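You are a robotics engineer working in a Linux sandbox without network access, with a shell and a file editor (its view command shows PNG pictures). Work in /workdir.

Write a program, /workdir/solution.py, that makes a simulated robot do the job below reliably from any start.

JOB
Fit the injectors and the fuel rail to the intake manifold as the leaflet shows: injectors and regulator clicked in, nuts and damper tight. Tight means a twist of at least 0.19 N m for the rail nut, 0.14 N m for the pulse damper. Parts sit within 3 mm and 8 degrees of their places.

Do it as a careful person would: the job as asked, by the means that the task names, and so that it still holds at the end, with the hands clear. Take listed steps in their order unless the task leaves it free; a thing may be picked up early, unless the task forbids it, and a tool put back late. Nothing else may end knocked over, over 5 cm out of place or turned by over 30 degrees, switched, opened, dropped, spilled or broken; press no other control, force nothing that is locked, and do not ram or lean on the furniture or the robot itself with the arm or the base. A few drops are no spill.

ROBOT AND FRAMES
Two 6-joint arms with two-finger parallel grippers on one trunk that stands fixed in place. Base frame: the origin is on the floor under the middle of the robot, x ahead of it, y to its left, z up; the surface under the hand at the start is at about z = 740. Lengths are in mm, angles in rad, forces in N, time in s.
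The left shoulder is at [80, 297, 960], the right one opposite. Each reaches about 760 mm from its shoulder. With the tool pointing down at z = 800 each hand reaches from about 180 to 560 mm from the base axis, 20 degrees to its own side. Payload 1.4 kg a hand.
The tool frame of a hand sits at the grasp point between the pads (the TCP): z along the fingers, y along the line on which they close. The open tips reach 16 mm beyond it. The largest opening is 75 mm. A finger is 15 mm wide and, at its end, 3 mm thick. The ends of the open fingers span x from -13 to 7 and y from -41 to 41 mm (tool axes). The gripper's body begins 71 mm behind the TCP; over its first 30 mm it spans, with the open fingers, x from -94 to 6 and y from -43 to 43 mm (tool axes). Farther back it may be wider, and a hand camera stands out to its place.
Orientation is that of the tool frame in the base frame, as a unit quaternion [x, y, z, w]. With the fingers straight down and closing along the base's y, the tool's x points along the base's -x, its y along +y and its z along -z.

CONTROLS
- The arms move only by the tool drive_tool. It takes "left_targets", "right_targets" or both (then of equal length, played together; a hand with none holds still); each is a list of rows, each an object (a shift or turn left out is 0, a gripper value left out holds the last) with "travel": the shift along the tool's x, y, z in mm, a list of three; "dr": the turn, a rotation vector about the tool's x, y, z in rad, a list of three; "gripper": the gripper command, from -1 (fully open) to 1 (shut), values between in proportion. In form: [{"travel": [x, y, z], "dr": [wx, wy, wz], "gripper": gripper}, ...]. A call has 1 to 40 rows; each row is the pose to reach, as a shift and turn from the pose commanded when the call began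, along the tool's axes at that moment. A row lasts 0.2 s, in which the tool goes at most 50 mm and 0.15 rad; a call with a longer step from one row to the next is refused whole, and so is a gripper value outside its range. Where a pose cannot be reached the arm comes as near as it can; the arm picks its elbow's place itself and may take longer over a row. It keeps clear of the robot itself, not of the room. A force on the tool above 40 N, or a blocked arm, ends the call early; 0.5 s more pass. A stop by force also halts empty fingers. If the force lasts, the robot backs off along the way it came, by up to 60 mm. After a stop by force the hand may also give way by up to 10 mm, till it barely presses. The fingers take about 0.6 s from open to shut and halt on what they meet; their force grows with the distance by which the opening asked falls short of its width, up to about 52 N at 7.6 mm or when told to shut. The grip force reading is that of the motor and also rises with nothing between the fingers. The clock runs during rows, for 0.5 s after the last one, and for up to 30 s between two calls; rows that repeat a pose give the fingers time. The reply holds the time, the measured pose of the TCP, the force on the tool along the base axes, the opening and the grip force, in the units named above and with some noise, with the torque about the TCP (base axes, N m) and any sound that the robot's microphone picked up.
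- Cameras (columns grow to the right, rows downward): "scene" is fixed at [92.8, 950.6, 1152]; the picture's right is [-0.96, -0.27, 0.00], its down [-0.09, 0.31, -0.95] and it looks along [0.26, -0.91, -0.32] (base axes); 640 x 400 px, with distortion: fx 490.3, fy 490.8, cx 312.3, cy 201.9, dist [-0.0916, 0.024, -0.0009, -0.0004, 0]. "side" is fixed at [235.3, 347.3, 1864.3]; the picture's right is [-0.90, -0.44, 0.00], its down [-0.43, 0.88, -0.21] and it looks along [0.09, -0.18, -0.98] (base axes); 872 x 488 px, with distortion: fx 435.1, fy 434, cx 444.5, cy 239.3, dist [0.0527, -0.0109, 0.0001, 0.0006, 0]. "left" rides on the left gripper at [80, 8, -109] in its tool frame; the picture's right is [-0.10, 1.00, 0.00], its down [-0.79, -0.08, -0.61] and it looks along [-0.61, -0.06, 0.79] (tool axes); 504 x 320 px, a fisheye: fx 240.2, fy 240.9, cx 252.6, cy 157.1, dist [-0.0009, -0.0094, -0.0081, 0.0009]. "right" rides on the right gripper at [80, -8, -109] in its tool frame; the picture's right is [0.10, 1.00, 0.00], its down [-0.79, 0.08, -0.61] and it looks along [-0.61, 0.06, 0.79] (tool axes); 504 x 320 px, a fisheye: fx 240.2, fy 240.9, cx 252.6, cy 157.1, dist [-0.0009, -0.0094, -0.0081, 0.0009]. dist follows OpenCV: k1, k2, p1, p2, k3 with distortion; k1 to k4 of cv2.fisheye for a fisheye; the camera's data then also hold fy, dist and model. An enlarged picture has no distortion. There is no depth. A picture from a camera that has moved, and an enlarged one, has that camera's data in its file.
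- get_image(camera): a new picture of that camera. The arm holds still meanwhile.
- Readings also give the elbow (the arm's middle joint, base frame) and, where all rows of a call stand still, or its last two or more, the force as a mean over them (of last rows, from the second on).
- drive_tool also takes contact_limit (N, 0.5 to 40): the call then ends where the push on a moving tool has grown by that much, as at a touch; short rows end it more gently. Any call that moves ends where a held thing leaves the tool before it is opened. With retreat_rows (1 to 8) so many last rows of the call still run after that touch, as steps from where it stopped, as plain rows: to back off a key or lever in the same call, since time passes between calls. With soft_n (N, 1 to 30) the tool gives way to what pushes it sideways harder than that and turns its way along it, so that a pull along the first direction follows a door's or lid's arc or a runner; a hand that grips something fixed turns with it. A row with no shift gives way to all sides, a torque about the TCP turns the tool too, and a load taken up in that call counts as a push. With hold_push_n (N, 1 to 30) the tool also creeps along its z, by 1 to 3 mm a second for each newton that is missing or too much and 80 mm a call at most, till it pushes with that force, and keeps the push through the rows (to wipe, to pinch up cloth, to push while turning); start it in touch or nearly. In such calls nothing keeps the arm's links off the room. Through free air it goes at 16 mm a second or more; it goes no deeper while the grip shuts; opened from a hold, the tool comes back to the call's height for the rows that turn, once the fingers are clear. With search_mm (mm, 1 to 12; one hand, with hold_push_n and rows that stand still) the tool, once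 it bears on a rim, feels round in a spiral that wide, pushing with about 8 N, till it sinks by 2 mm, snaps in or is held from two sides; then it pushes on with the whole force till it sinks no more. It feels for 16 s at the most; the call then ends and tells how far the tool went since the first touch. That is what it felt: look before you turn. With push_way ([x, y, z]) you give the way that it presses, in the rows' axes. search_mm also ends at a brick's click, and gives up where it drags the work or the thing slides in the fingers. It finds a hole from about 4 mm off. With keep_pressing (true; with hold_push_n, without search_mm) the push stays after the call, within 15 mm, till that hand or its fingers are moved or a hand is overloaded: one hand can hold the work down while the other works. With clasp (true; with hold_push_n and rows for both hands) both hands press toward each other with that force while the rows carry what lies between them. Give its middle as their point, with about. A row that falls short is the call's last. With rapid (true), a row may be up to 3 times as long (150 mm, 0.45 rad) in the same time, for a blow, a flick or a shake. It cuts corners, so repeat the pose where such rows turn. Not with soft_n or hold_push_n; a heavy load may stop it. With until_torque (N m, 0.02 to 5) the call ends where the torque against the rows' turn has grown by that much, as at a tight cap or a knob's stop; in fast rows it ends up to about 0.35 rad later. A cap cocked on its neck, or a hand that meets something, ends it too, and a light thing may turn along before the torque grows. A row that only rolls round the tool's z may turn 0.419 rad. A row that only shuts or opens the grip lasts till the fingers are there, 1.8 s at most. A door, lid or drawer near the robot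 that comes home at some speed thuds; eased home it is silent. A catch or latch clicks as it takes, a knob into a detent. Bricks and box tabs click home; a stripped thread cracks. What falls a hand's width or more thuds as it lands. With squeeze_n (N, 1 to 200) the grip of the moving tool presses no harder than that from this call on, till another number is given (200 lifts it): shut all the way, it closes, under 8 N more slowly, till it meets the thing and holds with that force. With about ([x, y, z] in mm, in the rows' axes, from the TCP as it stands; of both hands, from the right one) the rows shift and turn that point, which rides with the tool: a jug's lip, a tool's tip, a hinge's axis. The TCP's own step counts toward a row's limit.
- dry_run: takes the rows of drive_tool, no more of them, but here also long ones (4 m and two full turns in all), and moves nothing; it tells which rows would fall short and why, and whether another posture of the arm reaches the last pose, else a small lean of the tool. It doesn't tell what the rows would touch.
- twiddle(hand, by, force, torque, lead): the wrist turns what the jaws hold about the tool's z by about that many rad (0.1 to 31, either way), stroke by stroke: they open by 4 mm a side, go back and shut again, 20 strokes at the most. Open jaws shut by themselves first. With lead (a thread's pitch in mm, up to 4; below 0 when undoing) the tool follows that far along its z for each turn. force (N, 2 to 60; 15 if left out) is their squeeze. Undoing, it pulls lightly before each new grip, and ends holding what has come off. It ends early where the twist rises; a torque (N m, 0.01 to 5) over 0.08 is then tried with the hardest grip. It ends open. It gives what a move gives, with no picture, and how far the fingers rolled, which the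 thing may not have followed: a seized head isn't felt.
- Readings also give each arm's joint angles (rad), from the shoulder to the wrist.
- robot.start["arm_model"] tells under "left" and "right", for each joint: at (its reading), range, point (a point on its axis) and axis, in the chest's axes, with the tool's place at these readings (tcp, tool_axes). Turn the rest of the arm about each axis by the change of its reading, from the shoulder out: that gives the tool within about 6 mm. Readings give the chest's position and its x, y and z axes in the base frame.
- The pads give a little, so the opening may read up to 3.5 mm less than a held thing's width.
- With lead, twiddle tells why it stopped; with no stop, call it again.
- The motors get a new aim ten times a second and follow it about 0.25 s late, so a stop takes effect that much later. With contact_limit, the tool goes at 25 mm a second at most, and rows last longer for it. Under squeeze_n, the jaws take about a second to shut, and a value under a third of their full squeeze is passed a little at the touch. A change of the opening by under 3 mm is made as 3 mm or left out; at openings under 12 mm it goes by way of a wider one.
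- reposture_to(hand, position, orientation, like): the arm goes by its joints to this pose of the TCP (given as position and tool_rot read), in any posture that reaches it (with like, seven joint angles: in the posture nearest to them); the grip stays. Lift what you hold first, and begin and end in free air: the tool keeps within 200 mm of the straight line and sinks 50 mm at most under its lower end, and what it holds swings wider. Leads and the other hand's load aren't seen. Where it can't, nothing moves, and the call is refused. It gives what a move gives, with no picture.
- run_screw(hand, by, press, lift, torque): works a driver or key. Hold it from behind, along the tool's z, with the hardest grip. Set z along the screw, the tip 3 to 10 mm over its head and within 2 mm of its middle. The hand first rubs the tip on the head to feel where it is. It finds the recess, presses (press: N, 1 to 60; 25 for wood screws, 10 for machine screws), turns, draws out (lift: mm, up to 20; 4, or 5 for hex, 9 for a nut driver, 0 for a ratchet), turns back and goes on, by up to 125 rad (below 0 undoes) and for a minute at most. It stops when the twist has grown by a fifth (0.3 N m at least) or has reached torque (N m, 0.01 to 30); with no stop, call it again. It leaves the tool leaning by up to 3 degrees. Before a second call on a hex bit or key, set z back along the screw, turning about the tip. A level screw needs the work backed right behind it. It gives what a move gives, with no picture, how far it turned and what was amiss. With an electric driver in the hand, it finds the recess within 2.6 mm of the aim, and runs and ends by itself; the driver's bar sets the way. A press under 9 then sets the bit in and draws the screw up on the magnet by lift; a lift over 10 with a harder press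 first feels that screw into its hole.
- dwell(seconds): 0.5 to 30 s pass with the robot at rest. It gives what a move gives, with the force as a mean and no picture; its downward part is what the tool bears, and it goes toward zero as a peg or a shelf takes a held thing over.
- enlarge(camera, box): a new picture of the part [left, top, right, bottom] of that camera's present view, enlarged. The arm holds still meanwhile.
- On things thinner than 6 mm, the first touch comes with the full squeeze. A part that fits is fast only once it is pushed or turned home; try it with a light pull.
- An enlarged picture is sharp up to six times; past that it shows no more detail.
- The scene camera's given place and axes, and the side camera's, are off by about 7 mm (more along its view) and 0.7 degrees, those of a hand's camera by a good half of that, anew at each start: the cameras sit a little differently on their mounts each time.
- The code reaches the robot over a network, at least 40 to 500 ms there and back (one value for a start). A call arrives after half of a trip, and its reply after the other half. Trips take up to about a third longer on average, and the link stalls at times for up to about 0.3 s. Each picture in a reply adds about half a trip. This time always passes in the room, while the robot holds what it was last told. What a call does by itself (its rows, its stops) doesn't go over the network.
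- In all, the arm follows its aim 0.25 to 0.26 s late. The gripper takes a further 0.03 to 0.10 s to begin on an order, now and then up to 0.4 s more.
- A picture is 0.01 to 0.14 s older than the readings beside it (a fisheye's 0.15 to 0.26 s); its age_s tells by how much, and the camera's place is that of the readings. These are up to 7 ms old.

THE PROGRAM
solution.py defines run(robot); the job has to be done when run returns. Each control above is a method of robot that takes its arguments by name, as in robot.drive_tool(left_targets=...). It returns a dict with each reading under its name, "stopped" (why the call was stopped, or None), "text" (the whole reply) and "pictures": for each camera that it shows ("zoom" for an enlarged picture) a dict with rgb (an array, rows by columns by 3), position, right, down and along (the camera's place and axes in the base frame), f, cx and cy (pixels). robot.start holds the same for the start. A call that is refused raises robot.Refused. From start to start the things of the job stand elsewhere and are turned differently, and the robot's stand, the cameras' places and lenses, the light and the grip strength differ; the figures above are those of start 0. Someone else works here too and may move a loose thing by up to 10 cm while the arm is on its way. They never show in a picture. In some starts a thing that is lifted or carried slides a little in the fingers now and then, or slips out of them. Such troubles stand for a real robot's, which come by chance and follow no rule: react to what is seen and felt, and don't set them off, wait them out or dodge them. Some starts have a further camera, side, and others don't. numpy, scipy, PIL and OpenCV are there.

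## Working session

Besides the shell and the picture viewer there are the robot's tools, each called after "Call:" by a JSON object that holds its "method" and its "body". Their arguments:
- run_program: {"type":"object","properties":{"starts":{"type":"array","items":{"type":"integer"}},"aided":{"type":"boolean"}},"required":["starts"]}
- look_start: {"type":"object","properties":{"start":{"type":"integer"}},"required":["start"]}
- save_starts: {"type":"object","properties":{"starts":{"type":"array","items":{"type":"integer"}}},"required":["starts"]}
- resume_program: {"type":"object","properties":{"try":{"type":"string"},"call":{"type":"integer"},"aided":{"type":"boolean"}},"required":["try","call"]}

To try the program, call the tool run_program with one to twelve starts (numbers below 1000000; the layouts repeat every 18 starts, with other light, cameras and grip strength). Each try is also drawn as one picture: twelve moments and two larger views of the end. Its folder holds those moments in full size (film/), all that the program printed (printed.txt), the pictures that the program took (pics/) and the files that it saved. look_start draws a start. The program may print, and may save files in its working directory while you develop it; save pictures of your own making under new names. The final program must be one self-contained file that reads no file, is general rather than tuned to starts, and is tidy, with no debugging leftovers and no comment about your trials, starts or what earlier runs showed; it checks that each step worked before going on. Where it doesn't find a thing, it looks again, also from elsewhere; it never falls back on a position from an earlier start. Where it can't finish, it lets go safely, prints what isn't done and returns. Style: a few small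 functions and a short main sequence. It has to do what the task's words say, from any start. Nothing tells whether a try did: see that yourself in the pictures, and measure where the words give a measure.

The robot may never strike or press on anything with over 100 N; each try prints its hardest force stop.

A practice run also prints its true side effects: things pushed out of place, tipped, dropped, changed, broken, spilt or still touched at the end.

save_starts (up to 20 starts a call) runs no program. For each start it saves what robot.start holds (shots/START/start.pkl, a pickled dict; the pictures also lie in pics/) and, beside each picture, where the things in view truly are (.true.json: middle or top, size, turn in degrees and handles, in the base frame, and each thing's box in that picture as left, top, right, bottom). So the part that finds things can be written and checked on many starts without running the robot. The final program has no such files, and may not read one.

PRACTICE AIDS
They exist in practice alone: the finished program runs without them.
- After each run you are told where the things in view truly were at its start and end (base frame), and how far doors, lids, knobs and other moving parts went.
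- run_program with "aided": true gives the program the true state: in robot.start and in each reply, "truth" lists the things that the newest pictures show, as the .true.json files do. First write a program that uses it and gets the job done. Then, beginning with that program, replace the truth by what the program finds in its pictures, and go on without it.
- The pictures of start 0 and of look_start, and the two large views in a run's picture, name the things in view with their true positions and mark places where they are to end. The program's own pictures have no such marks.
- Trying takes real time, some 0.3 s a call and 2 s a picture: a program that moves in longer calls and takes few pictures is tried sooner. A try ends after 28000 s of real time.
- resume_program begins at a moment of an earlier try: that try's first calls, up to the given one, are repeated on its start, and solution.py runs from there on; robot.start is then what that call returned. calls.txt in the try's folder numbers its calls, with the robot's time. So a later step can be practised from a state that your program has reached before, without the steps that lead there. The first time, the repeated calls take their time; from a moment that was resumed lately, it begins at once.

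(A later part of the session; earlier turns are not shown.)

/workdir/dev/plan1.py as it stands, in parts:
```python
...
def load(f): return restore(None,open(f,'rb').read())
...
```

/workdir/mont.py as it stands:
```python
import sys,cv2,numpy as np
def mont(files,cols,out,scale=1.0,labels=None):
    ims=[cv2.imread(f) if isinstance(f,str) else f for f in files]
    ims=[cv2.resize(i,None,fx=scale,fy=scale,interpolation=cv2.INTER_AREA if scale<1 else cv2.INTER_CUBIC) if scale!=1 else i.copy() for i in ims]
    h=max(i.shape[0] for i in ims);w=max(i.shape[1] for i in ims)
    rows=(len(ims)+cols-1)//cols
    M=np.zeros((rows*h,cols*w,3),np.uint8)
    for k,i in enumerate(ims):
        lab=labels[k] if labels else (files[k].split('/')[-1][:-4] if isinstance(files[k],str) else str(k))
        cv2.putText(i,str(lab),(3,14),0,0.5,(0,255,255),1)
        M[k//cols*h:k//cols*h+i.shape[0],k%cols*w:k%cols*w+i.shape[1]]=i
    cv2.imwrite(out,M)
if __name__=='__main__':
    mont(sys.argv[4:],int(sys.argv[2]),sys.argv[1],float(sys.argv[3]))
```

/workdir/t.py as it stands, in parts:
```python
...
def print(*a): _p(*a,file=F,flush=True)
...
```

```bash
cd /workdir && cat src/l_job.py src/m_main.py; cat dev/trace.py dev/tail_common.py dev/full.py dev/lib.py dev/ed.py dev/lg.sh res2.sh
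```

```text
# ---------------------------------------------------------------- the job

class Step:
    """A step of the leaflet: a kind of part and its seats on the manifold or the rail.

    The part enters its seat at a height over it, must be within some mm there and goes in to a depth, under a push.
    Then it may have to be pressed till it clicks, or be screwed down a length of thread to a torque.
    """

    def __init__(self, kind, host, seats, entry, within, depth=2.5, push=0.0, clicks=False, thread=0.0, torque=0.0):
        self.kind, self.host, self.seats, self.entry, self.within, self.depth = kind, host, seats, entry, within, depth
        self.push, self.clicks, self.thread, self.torque = push, clicks, thread, torque
        self.lead = 0.8 * within * (kind is not RAIL)

    def open_seats(self, bench):
        host = bench.all(self.host)[0].at
        seats = pose(apply(host, self.seats[:, :3, 3]), self.seats[:, :3, :3])
        taken = [thing.at[:2, 3] for thing in bench.all(self.kind) if thing.fitted]
        return seats[[all(norm(seat[:2, 3] - place) > 10 for place in taken) for seat in seats]]


STEPS = [Step(SEAL, MANIFOLD, pose(PORTS + Z * PORT_FLOOR), 4.5, 0.6, push=4),
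         Step(INJECTOR, MANIFOLD, pose(PORTS + Z * 36), 19.5, 1.0, push=6, clicks=True),
         Step(SPACER, MANIFOLD, pose(STUDS + Z * BOSS_TOP), 51, 0.8, push=4),
         Step(RAIL, MANIFOLD, pose([Z * RAIL_SEAT]), 17.5, 0.8, 10.5),
         Step(NUT, MANIFOLD, pose(STUDS + Z * 137.8), 10.2, 0.6, 8.4, thread=7.4, torque=0.19),
         Step(REGULATOR, RAIL, upright([SOCKET + Z * 36.2], -np.pi / 2), 8.8, 0.7, push=9, clicks=True),
         Step(DAMPER, RAIL, pose([NIPPLE + Z * 37.8]), 9.2, 0.6, 7.4, thread=4.2, torque=0.14)]


def enter(arm, step, seat, host):
    """Lowers the held part into its seat, or starts it on its thread. Returns the seat as it has been measured.

    A soft wrist gives way under a push and lets the part slide from under it, so the part starts on the wrist's side.
    """
    thing, tried = arm.load, []
    wrist = apply(seat @ inverse(thing.hold), -TCP - 35 * Z) - seat[:3, 3]
    inward = wrist * [1, 1, 0] / max(norm(wrist[:2]), 0.4 * wrist[2])
    for along, across in ((1, 0), (2, 0), (1, 1), (1, -1), (0, 0)):
        aside = step.lead * (along * inward + across * np.cross(Z, unit(inward)))
        seat = line_up(arm, seat, step.entry, step.within, host, aside, tried)
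        if lower(arm, step, seat) and (not step.thread or start_thread(arm)):
            return seat
        arm.push(1)
        arm.jaws(0, thing.kind.squeeze)
        arm.slide(shifted(arm.at, Z * (step.entry + 10 - rise(thing, seat))), 0.4)
    raise Trouble(f"the {step.kind.name} does not go into its seat")


def lower(arm, step, seat):
    """Pushes the held part down, and harder only once it is in; tells whether it has gone all the way.

    The rail goes on in a soft grip, as a firm one would lever the injectors out of their clicks.
    """
    thing, force = arm.load, 3 if step.kind is RAIL else 4
    if step.kind is RAIL:
        arm.jaws(0, 5)
    arm.push(force, (rise(thing, seat) - step.depth + 3) / force + 1)
    for _ in range(3 if step.push else 0):
        before = rise(thing, seat)
        if before > step.depth and slide_of(thing, seat) > 2.5:
            break
        arm.press(feet(thing.kind, thing.at).mean(0), step.push)
        arm.push(3, max(rise(thing, seat), 3) / 3)
        if not step.depth < rise(thing, seat) < before - 1.5:
            break
    return rise(thing, seat) < step.depth and slide_of(thing, seat) < 9


def start_thread(arm):
    """Turns the held part by a sixth under a light push; tells whether it then holds against a light pull."""
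    thing = arm.load
    swing(arm, thing, inverse(upright(thing.at[:3, 3], yaw_of(thing.at))) @ arm.at, SIXTH, 0.1,
          hold_push_n=4, push_way=(-arm.at[2, :3]).tolist())
    height = thing.at[2, 3]
    arm.push(-3, 3)
    return thing.at[2, 3] - height < 9


def click_in(arm):
    for force in (23, 30, 33):
        if not arm.clicked():
            arm.press(arm.load.at[:3, 3], force)
    if not arm.clicked():
        raise Trouble(f"the {arm.load.kind.name} does not click in")


def rise(thing, seat):
    return (feet(thing.kind, thing.at) - feet(thing.kind, seat))[:, 2].mean()


def slide_of(thing, seat):
    return norm((feet(thing.kind, thing.at) - feet(thing.kind, seat)).mean(0)[:2])


def is_seated(arm, thing):
    """Looks with both hands' cameras whether a part that the arm has let go sits in its seat."""
    thing.rest, tried = thing.seat, []
    marks, size = marks_on(thing, thing.seat)
    for attempt in range(3):
        slack = (0.1 + 0.1 * attempt) * min(1, 30 / thing.shape.reach)
        eyes = watch(arm.other if attempt == 1 else arm, marks.mean(0), thing, tried)
        views = [view for one in eyes for view in pictures(one, marks, size)]
        if measure(views, thing, [2, 2, 3, slack, slack, slack / 2], 0.6) > 0.38:
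            off = feet(thing.kind, thing.at) - feet(thing.kind, thing.seat)
            return norm(off, axis=1).max() < 2.6 and angle(thing.at[:3, 2], thing.seat[:3, 2]) < 0.1
    raise Lost(thing)


def press_flat(arm, thing, over):
    """From a pose over it, presses with both fingertips on a ring that sits askew, a little toward its high side."""
    park(arm.other)
    move(arm, over)
    up = thing.at[:3, 2] * np.sign(thing.at[2, 2])
    point = thing.middle + up * thing.shape.middle[2] - 3 * unit(up * [1, 1, 0])
    tips = apply(arm.at, [[-5, 0, 15.5], [7, 0, 15.5]])
    lowest = tips[0] + (tips[1] - tips[0]) * np.clip(0.5 + (tips[0, 2] - tips[1, 2]) / 3, 0, 1)
    arm.jaws(13)
    arm.slide(shifted(arm.at, point + 4 * Z - lowest), 0.5, 0.8)
    arm.push(3, 2)
    arm.press(point, 9)
    arm.push(1)
    arm.slide(arm.at @ pose(-Z * BACK), 0.6)
    arm.jaws(40)


def insert(bench, step):
    """Fetches a part, puts it into its seat or onto its thread, and lets go. Returns the arm and the part."""
    loose = [thing for thing in bench.all(step.kind) if not thing.fitted]
    seats = shifted(step.open_seats(bench), Z * step.thread)
    arm, seat = fetch(bench, loose, seats, step.entry - step.thread, SIXTH * bool(step.thread))
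    thing = arm.load
    note_pops(bench)
    thing.seat = enter(arm, step, shifted(seat, -Z * step.thread), bench.all(step.host)[0])
    thing.sunk, thing.caught = step.entry, bool(step.thread)
    if step.clicks:
        click_in(arm)
    ease_off(arm)
    let_go(arm, arm.width, upright(thing.seat[:3, 3] + Z * step.thread, yaw_of(thing.at)) if step.thread else None)
    return arm, thing


def fit_part(bench, step):
    """Fits one part and checks that it sits."""
    begun = [(None, thing) for thing in bench.all(step.kind) if thing.caught and not thing.fitted]
    arm, thing = begun[0] if begun else insert(bench, step)
    if step.thread:
        arm = screw_down(bench, thing, step.torque)
    over = arm.at
    for _ in range(3):
        thing.fitted = is_seated(arm, thing) or step.clicks
        if thing.fitted or step.kind is not SEAL or slide_of(thing, thing.seat) > 5:
            break
        press_flat(arm, thing, over)
    if not thing.fitted:
        raise Trouble(f"the {step.kind.name} does not sit in its place")
    if step.kind is INJECTOR:
        thing.rest = upright(thing.seat[:3, 3], yaw_of(thing.at))


def note_pops(bench):
    """A pop tells that the part nearest to the hand has come out of its click: it has to be fitted again."""
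    covered = any(rail.fitted for rail in bench.all(RAIL))
    for arm in bench.arms:
        clicked = [thing for thing in bench.all(REGULATOR if covered else INJECTOR) if thing.sunk]
        for (sound, place), (following, _) in itertools.pairwise(arm.sounds + [(None, None)]):
            if sound == "pop" and following != "snap" and clicked:
                nearest = min(clicked, key=lambda thing: norm(thing.middle - place))
                nearest.fitted &= bool(norm(nearest.middle - place) > 120)
        arm.sounds.clear()


def laying_poses(bench, arm):
    """The tool's poses that have its load just over a free part of the table, and how far that is from lying at rest."""
    thing, (yaw, tilt) = arm.load, grid(np.arange(12) * np.pi / 6, np.arange(-0.6, 1, 0.15)).T
    hands = pose(rot=turns(Z, yaw) @ DOWN @ turns(-Y, tilt))
    skin, rises = apply(hands @ thing.hold, thing.kind.skin), (hands[:, None] @ thing.hold @ thing.kind.twins)[..., 2, 2]
    hands[:, :3, 3] = Z * 12 - np.c_[skin.mean(1)[:, :2], skin[..., 2].min(1)]
    leans = np.abs(np.arcsin(np.clip(rises, -1, 1)) - np.arcsin(thing.kind.rests[0][2, 2])).min(1)
    places = apply(bench.manifold.at, grid(range(-160, 100, 35), range(-420, 421, 35), [0]))
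    places = places[clearance(places[:, None] + 12 * Z, 0.0, obstacles(arm, other=False), floor=-np.inf) > 20]
    return (pose(places)[:, None] @ hands).reshape(-1, 4, 4), np.tile(leans, len(places))


def put_away(bench, arm):
    """Lays what the hand holds on a free part of the table."""
    thing, (tools, leans) = arm.load, laying_poses(bench, arm)
    cost = effort(arm, thing, tools, round(arm.gap), LIFT) + np.abs(tools[:, 1, 3]) / 200 + 8 * leans
    skin = apply(tools[cost < NEVER] @ thing.hold, thing.kind.skin)
    room = clearance(skin, 0.0, obstacles(arm, other=False), 40, -np.inf)
    cost[cost < NEVER] += np.where(room > 3, 60 / np.maximum(room, 3), NEVER)
    if cost.min() == NEVER:
        raise Trouble(f"there is no room to lay the {thing.kind.name} down")
    park(arm.other)
    move(arm, tools[cost.argmin()])
    arm.push(3, 6)
    ease_off(arm)
    let_go(arm, arm.gap)


def recover(bench, trouble):
    """Frees the hands after a trouble. A thing that is lost is forgotten, but for where it was seen last."""
    lost = trouble.thing if isinstance(trouble, Lost) else None
    for arm in sorted(bench.arms, key=lambda arm: bool(arm.load)):
        arm.rest()
        if arm.load and arm.gap < 3:
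            lost, arm.load.rest, arm.load.arm, arm.load = arm.load, arm.load.at, None, None
        if norm(arm.at[:3, 3] - home(arm)[:3, 3]) > 30:
            arm.mishaps.append(arm.at)
            with contextlib.suppress(Trouble):
                lift(arm) if arm.load and arm.load.arm is arm else let_go(arm, arm.gap - SLACK * (not arm.shut))
    if lost and lost.arm:
        put_away(bench, lost.arm)
    if lost in bench.things and not lost.fitted and not lost.caught:
        bench.things.remove(lost)
        bench.last_seen[lost.kind] = lost.middle


def steps_left(bench):
    note_pops(bench)
    return [step for step in STEPS if sum(thing.fitted for thing in bench.all(step.kind)) < len(step.seats)]


def carry_out(bench, step):
    """Fits the next part of a step, once the hands are free for it and all such parts are known."""
    for arm in bench.arms:
        if arm.load and arm.load.kind is not step.kind:
            put_away(bench, arm)
    if step.kind in bench.last_seen or all(thing.fitted for thing in bench.all(step.kind)):
        look_for(bench, step.kind, bench.last_seen.pop(step.kind, None))
    fit_part(bench, step)


def work(bench):
    """Goes through the steps, and goes on after a trouble till there are too many of them in a row."""
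    troubles = []
    for _ in range(60):
        try:
            if troubles:
                recover(bench, troubles[-1])
            if not steps_left(bench):
                return
            carry_out(bench, steps_left(bench)[0])
            troubles.clear()
        except Trouble as trouble:
            print(f"Trouble: {trouble}.")
            troubles.append(trouble)
            if len(troubles) > 8:
                return


def clear_hands(bench):
    for arm in bench.arms:
        with contextlib.suppress(Trouble, arm.robot.Refused):
            if arm.load:
                put_away(bench, arm)
            park(arm)


def run(robot):
    bench = Bench(robot)
    try:
        survey(bench)
        work(bench)
    except (Trouble, robot.Refused) as trouble:
        print(f"Stopped: {trouble}.")
    clear_hands(bench)
    left = ", ".join(step.kind.name for step in steps_left(bench))
    print(f"Not done: {left}." if left else "All parts are fitted.")
B=[None];VW=[None]
def st(arm,tag=''):
    b=B[0];t=arm.load
    log('   ',tag,arm.side[0],'F',arm.force,'gap',arm.gap,('load '+rel(b,t.at)) if t else apply(inverse(b.manifold.at),apply(arm.at,PINCH)).round(1))
def tru(name):
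    log('    truth',name,[(t['centre'],t['yaw'],t['tilt']) for t in (B[0].arms[0].robot.truth or []) if t['name']==name])
def _ref(r,views,thing,*a,**k): VW[0]=(r[0],views)
traced('refine',_ref)
PRE=[None]
def _look(r,arm,thing,doubt):
    log('  look',arm.side,thing.kind.name,f'{VW[0][0]:.2f}','moved',(thing.middle-PRE[0]).round(1),rel(B[0],thing.at));snap(VW[0][1][-1],'look',[thing])
traced('look',_look,lambda arm,thing,d:PRE.__setitem__(0,thing.middle))
def _hold(r,arm):
    d=difference(PRE[0],arm.load.hold)*DEG;log('  hold',arm.side,f'{r or 0:.2f}',d.round(1),'gap',arm.gap);[snap(v,f'hold{i}') for i,v in enumerate(VW[0][1])]
traced('check_hold',_hold,lambda arm:PRE.__setitem__(0,arm.load.hold))
def _m0(views,thing=None,*a): PRE[0]=({v.arm:v.arm.at for v in views},thing and thing.hold,time.time());dump(views,thing)
def _m1(r,views,thing=None,*a):
    log('  measure',f'{r:.2f} {time.time()-PRE[0][2]:.1f}s',*[f'{a.side[0]}{(a.at[:3,3]-t[:3,3]).round(1)}' for a,t in PRE[0][0].items()],*([f'hold{(difference(PRE[0][1],thing.hold)*DEG).round(1)}'] if thing and thing.arm else []),rel(B[0],thing.at) if thing else '')
    [snap(v,f'm{i}') for i,v in enumerate(views) if v.model!='fisheye' or r<.5]
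def dump(views,thing):
    os.makedirs('kv',exist_ok=True);save(B[0],'m','kv')
    pickle.dump((thing and B[0].things.index(thing),[dict(side=v.arm.side,rgb=cv2.imencode('.jpg',v.rgb,[cv2.IMWRITE_JPEG_QUALITY,97,cv2.IMWRITE_JPEG_SAMPLING_FACTOR,cv2.IMWRITE_JPEG_SAMPLING_FACTOR_444])[1],d={k:x for k,x in v.__dict__.items() if k not in('rgb','smooth','arm','hand')}) for v in views]),open(f'kv/{Counted.n:04d}_v.pkl','wb'))
traced('measure',_m1,_m0)
def _gr(arm,thing,g,w):
    g=inverse(thing.kind.spine)@g;log('grip',arm.side,thing.kind.name,f'h{apply(g,PINCH)[2]:.0f} t{np.arccos(-g[2,2]):.2f}',rel(B[0],thing.at))
traced('grip',lambda r,arm,*a:st(arm,'gripped'),_gr)
def still(arm,n=3,**o):
    r=arm.robot.drive_tool(**{arm.side+'_targets':[{}]*n},**o);arm.note(r);return r
def way(arm): return (-arm.at[2,:3]).tolist()
_run=run
def run(robot):
    if 'BLOBS' in globals(): globals()['BLOB']=base64.b64decode(BLOBS[min(BLOBS,key=lambda t:abs(t-robot.start['time_s']))])
    robot=Counted(robot);bench=B[0]=restore(robot,BLOB) if 'BLOB' in globals() else Bench(robot)
    try: body(bench)
    except Exception: log(traceback.format_exc());print(traceback.format_exc()[-300:])
    save(bench,'end')
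def see(arm,t,size=70):
    measure([v for a in (arm,arm.other) for v in pictures(a,apply(t.at,STUDS+Z*20) if t.kind is RAIL else [t.middle],size)],t)
TN={SEAL:'injector seal',INJECTOR:'fuel injector',SPACER:'rail spacer',RAIL:'fuel rail',NUT:'rail nut',REGULATOR:'pressure regulator',DAMPER:'pulse damper'}
def near(t):
    c=[x for x in (B[0].arms[0].robot.truth or []) if x['name']==TN[t.kind]]
    if not c: return ''
    x=min(c,key=lambda x:norm(x['centre']-t.middle));return f"true {x['centre']} {x['yaw']} {x['tilt']}"
_follow=Arm.follow
def follow_(arm,*a,**k):
    try: _follow(arm,*a,**k)
    finally:
        if norm(arm.force)>13: st(arm,'FORCE')
Arm.follow=follow_
_push=Arm.push
def push_(arm,f,*a,**k):
    r=_push(arm,f,*a,**k)
    if f!=1: st(arm,f'push{f} {k or ""}')
    return r
Arm.push=push_
_press=Arm.press
def press_(arm,p,f):
    r=_press(arm,p,f);st(arm,f'press{f}');return r
Arm.press=press_
traced('swing',lambda r,arm,t,g,by,*a,**k:by>0 and log('    swing',f'{by:.2f}',bool(r),apply(inverse(B[0].manifold.at),apply(arm.at,PINCH)).round(1),'Mz',arm.moment[2],'gap',arm.gap,f'z {t.at[2,3]-740:.1f}',near(t)))
traced('tighten',lambda r,arm,t,tq,room:log('    tighten',r,f'{tq:.2f} {room:.2f}',arm.moment[2],arm.gap,near(t)))
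traced('best_strokes',lambda r,arm,*a:log('  strokes',arm.side,f'{r[0]:.2f}',len(r)>1 and (f't{np.arccos(-r[1][2,2]):.2f}',np.round(r[2:],2))))
traced('is_seated',lambda r,e,t:log('  seated',r,near(t)))
traced('fit_part',lambda r,b,s:(save(b,s.kind.name),log('FITTED',s.kind.name,f'{b.arms[0].robot.t:.0f}s',usage())))
def _insp(r,bench,kind,place):
    log('inspect',kind.name,place.round(),f'{r[0]:.2f}',r[1] is not None and rel(bench,r[1]))
    if r[1] is not None: snap(LAST[0],f'insp_{kind.name}_{r[0]:.2f}',[Thing(kind,r[1])])
LAST=[None]
traced('close_view',lambda r,*a:r and LAST.__setitem__(0,r))
traced('inspect',_insp)
traced('find_large',lambda r,v,k:log('large',k.name,f'{r[0]:.2f}',r[1] is not None and rel(B[0],r[1])))
traced('find_leaflet',lambda r,v,k:log('large leaflet',f'{r[0]:.2f}',r[1] is not None and rel(B[0],r[1])))
def _sv(r,b):
    log('SURVEY',{k.name:len(b.all(k)) for k in [*PARTS,*LARGE] if len(b.all(k))!=PARTS.get(k,1)},b.manifold.at[:3,3],usage());save(b,'survey')
traced('survey',_sv)
def _rc(b,t): log('TROUBLE',t,''.join(f' <{f.name}' for f in traceback.extract_tb(t.__traceback__)[::-1] if f.name!='g'));save(b,'trouble')
traced('recover',lambda r,*a:log('recovered',r),_rc)
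traced('look_for',lambda *a:0,lambda b,k,n=None:log('LOOK_FOR',k.name,n))
traced('put_away',lambda *a:0,lambda b,a:log('PUT_AWAY',a.side))
traced('set_down',lambda *a:0,lambda a,p:log('SET_DOWN',a.side,rel(B[0],p)))
traced('press_flat',lambda *a:0,lambda a,p,o:log('PRESS_FLAT',a.side))
traced('twist_of',lambda r,*a:abs(r)>.05 and log('  TWIST',r))
traced('start_thread',lambda r,a:log('  thread',r,near(a.load)))
traced('line_up',lambda r,arm,*a:save(B[0],'lined'))
traced('best_shove',lambda r,b,t:log('SHOVE',t.middle,r[0],r[3],r[4]))


# ================================================================ DEV ONLY
import pickle, time, traceback, base64, os
np.set_printoptions(suppress=True, precision=2, linewidth=190)
LOG = open("log.txt", "a")
T0 = time.time()
DEG = np.array([1, 1, 1, 57.3, 57.3, 57.3])
cv2.setNumThreads(1)
try:
    import ctypes,re as _re
        _l=ctypes.CDLL(_p)
        for _n in ('openblas_set_num_threads','scipy_openblas_set_num_threads64_','scipy_openblas_set_num_threads','openblas_set_num_threads64_'):
            if hasattr(_l,_n): getattr(_l,_n)(1)
except Exception: pass
import resource
def usage(): return f'cpu {time.process_time():.0f}s mem {resource.getrusage(resource.RUSAGE_SELF).ru_maxrss//1024}M'
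class Counted:
    n = 0
    def __init__(self, robot): self.robot, self.start, self.Refused, self.t, self.truth, self.pics = robot, robot.start, robot.Refused, 0, robot.start.get('truth'), 0
    def __getattr__(self, name):
        def call(**k):
            Counted.n += 1
            r = getattr(self.robot, name)(**k)
            self.t = r.get('time_s', self.t); self.last = r
            if r.get('truth'): self.truth = r['truth']
            txt = r.get('text', '')
            if r.get('stopped') or 'sound' in txt or 'heard' in txt or 'click' in txt or 'thud' in txt or 'crack' in txt:
                log('   !!', name, r.get('stopped'), {a: b for a, b in r.items() if a.startswith('sound')}, [l for l in txt.split('\n') if not l.startswith(('left', 'right', 'chest', 'time'))][:4])
            return r
        return call
def log(*a):
    print(f"[{Counted.n:4d} {time.time()-T0:5.0f}]", *a, file=LOG, flush=True)
def truth(reply, name):
    return [t for t in (reply.get("truth") or []) if t["name"] == name]
KINDS = {k.name: k for k in list(globals().values()) if isinstance(k, Kind)}
def save(bench, tag, where='st'):
    arms = [{k: v for k, v in a.__dict__.items() if k not in ('robot', 'things', 'other', 'load', 'reply', 'whole')} for a in bench.arms]
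    lens = [{k: v for k, v in a.whole.__dict__.items() if k in ('model', 'dist', 'focal', 'centre', 'size')} for a in bench.arms]
    things = [dict({k: v for k, v in t.__dict__.items() if k not in ('shape',)}, kind=t.kind.name, arm=t.arm and t.arm.side) for t in bench.things]
    os.makedirs(where, exist_ok=True)
    pickle.dump((Counted.n, arms, lens, things), open(f'{where}/{Counted.n:04d}_{tag}.pkl', 'wb'))
def restore(robot, blob):
    n, arms, lens, things = pickle.loads(blob); Counted.n = n
    b = Bench.__new__(Bench); b.things, b.views, b.arms, b.last_seen = [], [], [], {}
    for d, l in zip(arms, lens):
        a = Arm.__new__(Arm); a.__dict__.update(d); a.robot, a.things, a.load = robot, b.things, None; a.mishaps=d.get('mishaps',[]);a.sounds=d.get('sounds',[]);a.shut=d.get('shut',False)
        if len(a.error)>18: a.wander=a.error[18:];a.error=a.error[:18];a.doubt=a.doubt[:18,:18]
        a.whole = View.__new__(View); a.whole.__dict__.update(l); b.arms.append(a)
    b.arms[0].other, b.arms[1].other = b.arms[::-1]
    for d in things:
        t = Thing(KINDS[d['kind']], d['rest']); t.__dict__.update(d, kind=t.kind, arm=d['arm'] and b.arms[d['arm'] == 'right'])
        if t.arm: t.arm.load = t
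        if t.seat is None and t.fitted: t.seat=t.rest
        b.things.append(t)
    b.manifold = b.things[0]
    if robot: [a.note(robot.start) for a in b.arms]
    return b
def draw(view, items, col=(0, 255, 255), step=1.0):
    im = view.rgb[..., ::-1].copy()
    for shape, T, screens in items:
        o = Outline(view, shape, inverse(view.at) @ T, screens, step)
        for x, y in o.origin.round().astype(int): im[y, x] = col
    return im
def snap(view, tag, things=None):
    os.makedirs('ov', exist_ok=True)
    ts = view.arm.things if things is None else things
    im = draw(view, [(t.shape, t.at, screens_for(view, t)) for t in ts] + [(view.hand[0][0], view.at @ view.hand[0][1], [])], step=1.0 if view.model != 'fisheye' else 3)
    cv2.imwrite(f'ov/{Counted.n:04d}_{tag.replace(" ", "_")}.jpg', im, [cv2.IMWRITE_JPEG_QUALITY, 92])
def rel(bench, at):
    d = inverse(bench.manifold.at) @ at
    return f'{d[:3,3].round(1)} z{d[:3,2].round(2)} x{d[:3,0].round(2)}'
def traced(name, after, before=None):
    f = globals()[name]
    def g(*a, **k):
        if before: before(*a, **k)
        try: r = f(*a, **k)
        except Trouble as e:
            if name in ('look', 'check_hold'): after(None, *a, **k)
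            raise
        after(r, *a, **k); return r
    globals()[name] = g
def body(b):
    try:
        if 'BLOB' not in globals(): survey(b)
        work(b)
    except Trouble as t: log('GAVE UP',t);print('GAVE UP',t)
    clear_hands(b);log('LEFT',[s.kind.name for s in steps_left(b)])
import glob,pickle,sys,os,json
sys.path.insert(0,'/workdir')
from mont import mont
for f in sorted(glob.glob('/workdir/src/*.py')): exec(compile(open(f).read(),f,'exec'))
np.set_printoptions(suppress=True,precision=2,linewidth=170)
def draw(view,items,im=None,k=1,col=(0,255,255),step=1.0,screens=()):
    if im is None: im=cv2.resize(view.rgb[...,::-1],None,fx=k,fy=k,interpolation=cv2.INTER_CUBIC) if k!=1 else view.rgb[...,::-1].copy()
    for shape,T in items:
        o=Outline(view,shape,inverse(view.at)@T,[(s,inverse(view.at)@t) for s,t in screens],step)
        for p in (o.origin+.5)*k-.5:
            x,y=int(round(p[0])),int(round(p[1]))
            if 0<=y<im.shape[0] and 0<=x<im.shape[1]: im[y,x]=col
    return im
def tri(obs):
    A=np.zeros((3,3));b=np.zeros(3)
    for v,p in obs:
        r=v.rays([p])[0];M=np.eye(3)-np.outer(r,r);A+=M;b+=M@v.at[:3,3]
    x=np.linalg.solve(A,b)
    return x,[round(float(norm(v.project(x)-p)),1) for v,p in obs]
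class Bag: pass
def load_rec(path):
    rec,man,TR=pickle.load(open(path,'rb'));out=[]
    for r in rec:
        v=View.__new__(View);v.__dict__.update(r['d']);v.rgb=cv2.imdecode(r['rgb'],1)
        v.smooth=cv2.GaussianBlur(np.log(v.rgb.astype(np.float32)+12),(0,0),.8)
        v.tag=r['tag'];v.hand=[(fingers(round(r['gap'])),inverse(r['mount']))];v.arm=Bag();v.arm.side=r['side'];v.arm.things=[];v.arm.mount=r['mount'];v.arm.other=Bag();v.arm.other.at=r['other'];v.arm.other.gap=75
        out.append(v)
    return out,man,TR
def state(path):
    import glob as g
    src=open('/workdir/dev/tail_common.py').read().replace('open("log.txt", "a")','open("/tmp/log.txt","a")')
    if 'restore' not in globals(): exec(src,globals())
    return restore(None,open(sorted(g.glob(path))[-1],'rb').read())
def pic(path,arm):
    d=json.load(open(path.replace('.png','.json')));d['rgb']=cv2.imread(path)[...,::-1]
    view=View(d);arm.set_read(view.given@inverse(arm.given_mount))
    view.at,view.arm=arm.at@arm.mount,arm;view.hand=[(fingers(round(arm.gap)),inverse(arm.mount))]
    return view
def kv(run,n):
    b=state(f'{run}/kv/{n:04d}_m.pkl');i,vs=pickle.load(open(f'{run}/kv/{n:04d}_v.pkl','rb'));out=[]
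    for r in vs:
        v=View.__new__(View);v.__dict__.update(r['d']);v.rgb=cv2.imdecode(r['rgb'],1)
        v.smooth=cv2.GaussianBlur(np.log(v.rgb.astype(np.float32)+12),(0,0),.8)
        v.arm=b.arms[r['side']=='right'];v.hand=[(fingers(round(v.arm.gap)),inverse(v.arm.mount))];out.append(v)
    return b,(b.things[i] if i else None),out
def kvs(run): return sorted(int(os.path.basename(f)[:4]) for f in glob.glob(run+'/kv/*_v.pkl'))
def sub(p,*pairs):
    p='/workdir/'+p;s=open(p).read()
    for a,b in pairs:
        assert a in s,(p,a)
        s=s.replace(a,b)
    open(p,'w').write(s)
def func(p,name,new):
    import re
    p='/workdir/'+p;s=open(p).read()
    m=re.search(r'^( *)(def|class) '+name+r'\b.*\n(?:(?:\1 +.*)?\n)*',s,re.M);assert m,name
    tail=len(m.group(0))-len(m.group(0).rstrip('\n'))
    open(p,'w').write(s[:m.start()]+(new.strip('\n')+'\n'*tail if new.strip() else '')+s[m.end():])
#!/bin/bash
# lg.sh run from to : log lines between calls
awk -v a=$2 -v b=$3 '{n=substr($0,2,4)+0; if(n>=a&&n<=b) print}' /workdir/runs/$1/log.txt | sed -E 's/^\[ *([0-9]+) +[0-9]+\]/\1/; s/ x\[[^]]*\]//g; s/ +/ /g; s/\[ /[/g' | cut -c1-${4:-190}
#!/bin/bash
# res2.sh tail state1 state2 ...   (several states, told apart by the robot's time)
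cd /workdir; tail=$1; shift
python3 - "$@" > /tmp/blob.py <<'P'
import base64,sys,glob,os
print('BLOBS={')
for g in sys.argv[1:]:
    f=sorted(glob.glob(g))[-1];n=int(os.path.basename(f)[:4]);run=f.split('/st/')[0]
    t=[float(l.split()[1]) for l in open(run+'/calls.txt') if l.split()[0]==str(n)][0]
    print(f'{t}:{base64.b64encode(open(f,"rb").read())!r},');print(run,n,t,file=sys.stderr)
print('}')
P
./build.sh /tmp/blob.py dev/trace.py $tail
```

```bash
cd /workdir && python3 - <<'E'
import json,glob
for s in range(18):
    th={}
    for f in glob.glob(f'shots/{s}/**/*.true.json',recursive=True):
        for t in json.load(open(f))['things']:
            th.setdefault(t['name'],{})[tuple(t.get('centre') or t.get('top') or [])]=t
    print(s,[(n,c,t.get('yaw'),t.get('tilt')) for n in th if 'rail' in n and 'nut' not in n and 'spacer' not in n for c,t in th[n].items()])
print(list(th))
E
cat runs/04[0-8]*/log.txt | grep inspect | sed -E 's/.*inspect ([a-z ]+) \[[^]]*\] ([0-9.]+) .*z\[ *([^]]*)\].*/\1;\2;\3/' | python3 -c "
import sys,collections
d=collections.defaultdict(list)
for l in sys.stdin:
    p=l.strip().split(';')
    if len(p)==3:
        z=float(p[2].split()[2]); d[p[0],abs(z)>.9].append(float(p[1]))
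for k,v in sorted(d.items()): print(k,' '.join(f'{x:.2f}'[2:] for x in sorted(v) if x>.33))
"
```

```text
0 [('fuel rail', (314.0, 38.0, 777.0), -90.0, 0)]
1 [('fuel rail', (400.0, -143.0, 777.0), -93.0, 0), ('rail rest', (385.0, -142.0, 754.0), -93.0, 0)]
2 [('fuel rail', (451.0, 80.0, 777.0), -95.0, 0)]
3 [('fuel rail', (316.0, -67.0, 777.0), -92.0, 0), ('rail rest', (302.0, -66.0, 754.0), -92.0, 0)]
4 [('fuel rail', (381.0, -31.0, 777.0), -92.0, 0), ('rail rest', (367.0, -31.0, 754.0), -92.0, 0)]
5 [('fuel rail', (358.0, 6.0, 768.0), 85.0, 87)]
6 [('fuel rail', (330.0, -15.0, 777.0), -89.0, 0), ('rail rest', (316.0, -15.0, 754.0), -89.0, 0)]
7 [('fuel rail', (388.0, 76.0, 777.0), -99.0, 0)]
8 [('fuel rail', (306.0, -110.0, 763.0), -84.0, 0), ('rail rest', (342.0, -193.0, 754.0), -84.0, 0)]
9 [('fuel rail', (356.0, -8.0, 763.0), 81.0, 0), ('rail rest', (334.0, 31.0, 754.0), -97.0, 0)]
10 [('fuel rail', (435.0, -101.0, 777.0), -83.0, 0)]
11 [('fuel rail', (315.0, 68.0, 777.0), -81.0, 0)]
12 [('fuel rail', (360.0, 100.0, 777.0), -91.0, 0)]
13 [('fuel rail', (387.0, -70.0, 777.0), -96.0, 0)]
14 [('fuel rail', (386.0, -10.0, 777.0), -82.0, 0)]
15 [('fuel rail', (316.0, -72.0, 777.0), 94.0, 0), ('rail rest', (334.0, -85.0, 754.0), -99.0, 0)]
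16 [('fuel rail', (393.0, 100.0, 777.0), -86.0, 0)]
17 [('fuel rail', (345.0, -111.0, 777.0), -89.0, 0), ('rail rest', (331.0, -111.0, 754.0), -89.0, 0)]
['injector seal', 'rail spacer', 'fuel rail', 'fuel injector', 'rail nut', 'pressure regulator', 'pulse damper', 'rail rest']
('damper', False) 34 36 50
('damper', True) 56 62 62 62 63 63 63 63 63 64 66 68 72
('injector', False) 34 34 53 54 54 55 55 55 56 56 56 57 57 57 57 57 57 57 57 57 57 57 58 58 58 58 58 58 58 58 58 58 58 59 59 59 59 59 59 59 59 59 60 60 60 60 60 60 60 60 61 61 61 61 61 61 61 61 61 61 62 62 62 62 62 62 62 62 62 62 62 62 63 64 64 64 64 65 65 65 66 66 66 68
('nut', False) 
('nut', True) 65 68 69 72 73 73 74 74 74 74 74 74 74 74 75 75 75 75 75 76 76 76 76 76 76
('nut driver', True) 41 51 55 58 59 60 60 61 61 62 65 66 70
('regulator', False) 52 54 58 65 66 67 68 69 69 69 69 69 70 70 70 70 71 71 71 71 71 71 71
('seal', True) 66 68 68 68 68 68 69 69 69 69 69 70 70 70 70 71 71 71 72 72 72 73 73 74 74 74 74 74 74 74 74 74 74 74 75 75 75 75 75 75 75 75 76 77 77 77 77 77 77 77
('spacer', False) 37 37 38 39 42 43 43 45 45 51 54 59 59 61 61 72 72
('spacer', True) 50 58 63 64 65 67 68 68 68 68 68 68 69 69 69 69 69 71 71 72 72 72 72 73
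```

```bash
cd /workdir && grep -nE "TROUBLE|LOOK_FOR|!!|inspect damper" runs/048_start41/log.txt | cut -c1-200 | tail -42; ls runs/048_start41/pics | wc -l
```

```text
412:[1972  1847] inspect damper [ 435. -250.  793.] 0.05 [  26.8 -245.5   26. ] z[ 0. -0.  1.] x[-1. -0.  0.]
413:[1975  1850] inspect damper [ 481. -531.  767.] 0.20 [ 122.7 -568.6   15.4] z[-0.37  0.93 -0.  ] x[ 0. -0. -1.]
414:[1976  1852] inspect damper [ 560. -486.  767.] 0.15 [ 179.2 -496.3   16.6] z[ 0.45 -0.89  0.  ] x[ 0. -0. -1.]
415:[1979  1854] inspect damper [ 742. -477.  767.] 0.16 [ 314.8 -501.7   16. ] z[0.6 0.8 0. ] x[ 0.  0. -1.]
416:[1982  1856] inspect damper [ 753. -351.  767.] 0.24 [ 356.5 -312.6   15.5] z[-0.3  -0.95 -0.  ] x[ 0.  0. -1.]
417:[1985  1858] inspect damper [ 653. -472.  767.] 0.15 [ 236.  -496.1   16.4] z[ 0.61  0.79 -0.  ] x[-0. -0. -1.]
418:[1986  1860] inspect damper [ 675. -507.  767.] 0.08 [ 243.8 -489.2   15.4] z[ 0.09 -1.    0.  ] x[ 0. -0. -1.]
419:[1991  1867] TROUBLE the left arm falls short  <follow <follow_ <move <go_and_see <view_from_above <sweep <look_for <carry_out <work
421:[1995  1868] LOOK_FOR damper None
422:[2014  1879] inspect damper [ 344. -343.  794.] 0.25 [ -60.5 -323.7   41.9] z[ 0.24 -0.97 -0.01] x[-0.    0.01 -1.  ]
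423:[2015  1879] inspect damper [ 435. -250.  793.] 0.06 [  33.  -254.1   27. ] z[ 0. -0.  1.] x[-1. -0.  0.]
424:[2022  1887] inspect damper [468. 157. 772.] 0.24 [ 76.6 124.8  19.2] z[-0.21  0.98  0.  ] x[-0.  0. -1.]
425:[2042  1897] inspect damper [ 344. -343.  794.] 0.10 [ -74.3 -331.9   41.7] z[ 0.78 -0.63 -0.01] x[-0.  0. -1.]
426:[2043  1898] inspect damper [ 435. -250.  793.] 0.07 [  39.9 -254.1   24.4] z[-0.  0.  1.] x[-1. -0. -0.]
427:[2046  1900] inspect damper [ 341. -462.  767.] 0.05 [ -55.2 -468.3   -0.4] z[0. 0. 1.] x[-1.    0.01  0.  ]
428:[2049  1902] inspect damper [ 517. -513.  767.] 0.15 [  82.2 -550.7   14.5] z[0.99 0.13 0.01] x[ 0.01  0.   -1.  ]
429:[2052  1904] inspect damper [ 746. -498.  767.] 0.07 [ 340.3 -498.8   28.3] z[ 0.  0. -1.] x[1.   0.01 0.  ]
430:[2055  1907] inspect damper [ 673. -455.  767.] 0.16 [ 258.7 -482.2   14.9] z[ 0.23  0.97 -0.01] x[-0.   -0.01 -1.  ]
431:[2065  1921] inspect damper [ 436. -187.  772.] 0.32 [  64.8 -130.3   19.6] z[ 0.15 -0.99 -0.03] x[-0.    0.03 -1.  ]
432:[2085  1932] inspect damper [ 344. -343.  794.] 0.23 [ -59.  -324.3   43.4] z[ 0.22 -0.98 -0.  ] x[-0.  0. -1.]
433:[2086  1932] inspect damper [ 435. -250.  793.] 0.05 [  35.7 -253.7   24.5] z[ 0.01 -0.01  1.  ] x[-1.   -0.    0.01]
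434:[2090  1937] inspect damper [369.  81. 772.] 0.22 [-49.8 142.6  14.8] z[-0.01 -1.   -0.  ] x[-0.  0. -1.]
435:[2109  1948] inspect damper [ 344. -343.  794.] 0.13 [ -52.9 -348.3   27.9] z[ 0.   -0.01  1.  ] x[-1.   -0.02  0.  ]
436:[2110  1948] inspect damper [ 435. -250.  793.] 0.08 [  39.5 -254.9   25.3] z[0. 0. 1.] x[-1. -0.  0.]
437:[2113  1951] inspect damper [ 757. -507.  767.] 0.13 [ 323.8 -536.3   15.9] z[0.48 0.88 0.  ] x[ 0.  0. -1.]
438:[2116  1953] inspect damper [ 719. -352.  767.] 0.12 [ 297.  -365.5   15.4] z[0.48 0.88 0.  ] x[ 0.  0. -1.]
439:[2119  1956] inspect damper [ 437. -385.  767.] 0.25 [  37.2 -341.    15.3] z[ 0.01 -1.   -0.01] x[-0.    0.01 -1.  ]
440:[2122  1960] inspect damper [ 554. -548.  767.] 0.19 [ 164.1 -551.5   15.3] z[-1.  0. -0.] x[ 0.  0. -1.]
441:[2125  1962] inspect damper [ 482. -542.  767.] 0.17 [  72.1 -571.4   17. ] z[-0.34  0.94 -0.  ] x[ 0. -0. -1.]
442:[2126  1963] inspect damper [ 564. -463.  767.] 0.05 [ 167.1 -491.1   15.9] z[-0.4   0.92 -0.  ] x[ 0. -0. -1.]
443:[2131  1967] TROUBLE the left arm falls short  <follow <follow_ <move <go_and_see <view_from_above <sweep <look_for <carry_out <work
445:[2135  1968] LOOK_FOR damper None
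446:[2160  1985] inspect damper [ 344. -343.  794.] 0.29 [ -37.5 -342.4   17.1] z[-0.05 -1.   -0.  ] x[ 0.  0. -1.]
447:[2163  1987] inspect damper [ 435. -250.  793.] 0.07 [  28.4 -215.3   41.7] z[ 0.42 -0.91 -0.  ] x[-0.  0. -1.]
448:[2174  2002] inspect damper [472. 159. 772.] 0.24 [108.  208.1  17.8] z[ 0.02 -1.    0.01] x[ 0.   -0.01 -1.  ]
449:[2193  2014] inspect damper [ 344. -343.  794.] 0.13 [ -51.2 -348.7   26. ] z[ 0.   -0.01  1.  ] x[-1.  0.  0.]
450:[2194  2014] inspect damper [ 435. -250.  793.] 0.06 [  29.2 -255.1   26.9] z[-0.   -0.01  1.  ] x[-1. -0. -0.]
451:[2197  2017] inspect damper [ 462. -184.  772.] 0.50 [  64.1 -209.6   20.1] z[-0.02  1.   -0.  ] x[ 0. -0. -1.]
456:[2203  2024] TROUBLE the right arm was stopped on its way  <follow <follow_ <slide <grip <pick_up <fetch <insert <fit_part <carry_out <work
463:[2220  2035] TROUBLE the right hand did not get the damper  <grip <pick_up <fetch <insert <fit_part <carry_out <work
464:[2223  2036]    !! drive_tool stopped in row 1 (right hand): the force on the tool passed its limit at 40 N (the readings are from after the stop); the commanded pose is now the measured one {} ['
471:[2236  2045] TROUBLE the right hand did not get the damper  <grip <pick_up <fetch <insert <fit_part <carry_out <work
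1302
```

```bash
cd /workdir && ls runs/048_start41/pics/*_right.png | tail -32 | tr '\n' ' '; python3 mont.py /tmp/m.jpg 3 1.2 $(ls runs/048_start41/pics/*_right.png | tail -14 | head -9); grep -nE "inspect spacer" runs/04[0-8]*/log.txt | grep -vE "z\[ ?-?0\.[0-9 ]+ -?0\.[0-9 ]+ -?1\. *\]" | awk '{print}' | grep -E "\] 0\.[5-7]" | cut -c1-170
```

```text
runs/048_start41/pics/370_right.png runs/048_start41/pics/387_right.png runs/048_start41/pics/415_right.png runs/048_start41/pics/423_right.png runs/048_start41/pics/439_right.png runs/048_start41/pics/463_right.png runs/048_start41/pics/474_right.png runs/048_start41/pics/485_right.png runs/048_start41/pics/494_right.png runs/048_start41/pics/505_right.png runs/048_start41/pics/516_right.png runs/048_start41/pics/557_right.png runs/048_start41/pics/568_right.png runs/048_start41/pics/579_right.png runs/048_start41/pics/596_right.png runs/048_start41/pics/646_right.png runs/048_start41/pics/657_right.png runs/048_start41/pics/668_right.png runs/048_start41/pics/685_right.png runs/048_start41/pics/735_right.png runs/048_start41/pics/744_right.png runs/048_start41/pics/763_right.png runs/048_start41/pics/809_right.png runs/048_start41/pics/820_right.png runs/048_start41/pics/831_right.png runs/048_start41/pics/842_right.png runs/048_start41/pics/853_right.png runs/048_start41/pics/865_right.png runs/048_start41/pics/881_right.png runs/048_start41/pics/965_right.png runs/048_start41/pics/976_right.png runs/048_start41/pics/995_right.png runs/048_start49/log.txt:232:[1044   961] inspect spacer [576. -40. 761.] 0.51 [44.1 22.9 12.2] z[ 0.9  -0.43 -0.01] x[-0.01  0.   -1.  ]
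runs/048_start49/log.txt:255:[1163  1066] inspect spacer [ 560. -112.  761.] 0.54 [ 70.  -99.1  14.2] z[-0.99 -0.12 -0.  ] x[ 0.  0. -1.]
runs/048_start49/log.txt:262:[1193  1103] inspect spacer [589.  56. 761.] 0.61 [ 88.6 105.4  16. ] z[-0.54 -0.84 -0.03] x[ 0.02  0.03 -1.  ]
runs/048_start49/log.txt:267:[1205  1114] inspect spacer [ 581. -140.  761.] 0.61 [ 72.6 -79.   13.6] z[ 0.49 -0.87  0.03] x[ 0.01 -0.02 -1.  ]
runs/048_start49/log.txt:274:[1234  1143] inspect spacer [ 588. -145.  761.] 0.59 [ 69.7 -79.9  14.1] z[ 0.52 -0.86  0.03] x[ 0.02 -0.03 -1.  ]
runs/048_start49/log.txt:280:[1256  1166] inspect spacer [582. -30. 794.] 0.59 [54.2 38.6 14.1] z[ 0.49 -0.87 -0.01] x[-0.    0.01 -1.  ]
runs/048_start49/log.txt:291:[1317  1217] inspect spacer [388. -77. 756.] 0.72 [-96.6  -3.3   7. ] z[-0.87 -0.5  -0.  ] x[ 0.  0. -1.]
runs/048_start49/log.txt:307:[1391  1299] inspect spacer [ 425. -115.  756.] 0.72 [-89.9 -39.5   6.6] z[ 0.03 -1.    0.01] x[-0.   -0.01 -1.  ]
```

View /tmp/m.jpg

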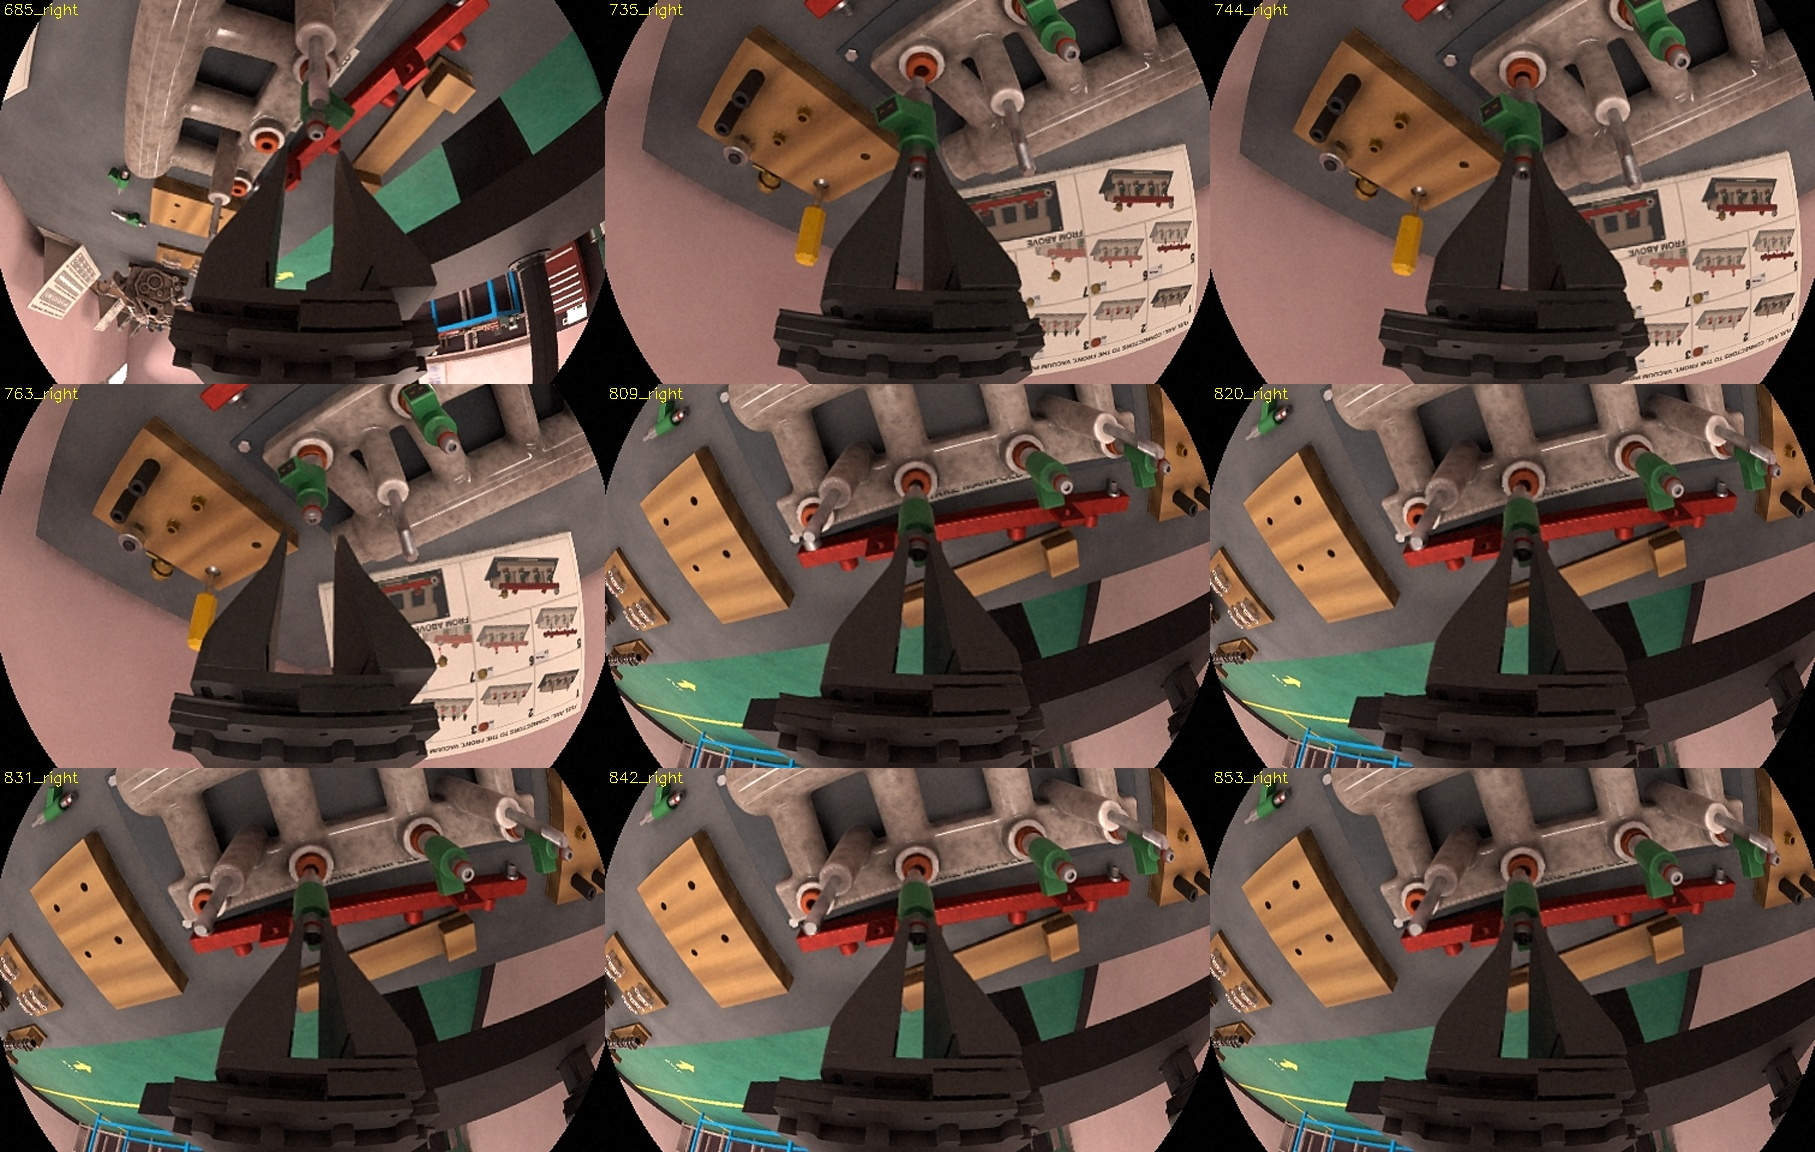

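```bash
cd /workdir && python3 mont.py /tmp/m.jpg 3 1.2 $(ls runs/048_start41/pics/*_right.png | sort -t/ -k4 -n | awk -F/ '{n=$4+0; if(n>1900&&n<2070) print}' | head -9)
```

```text
(no output)
```

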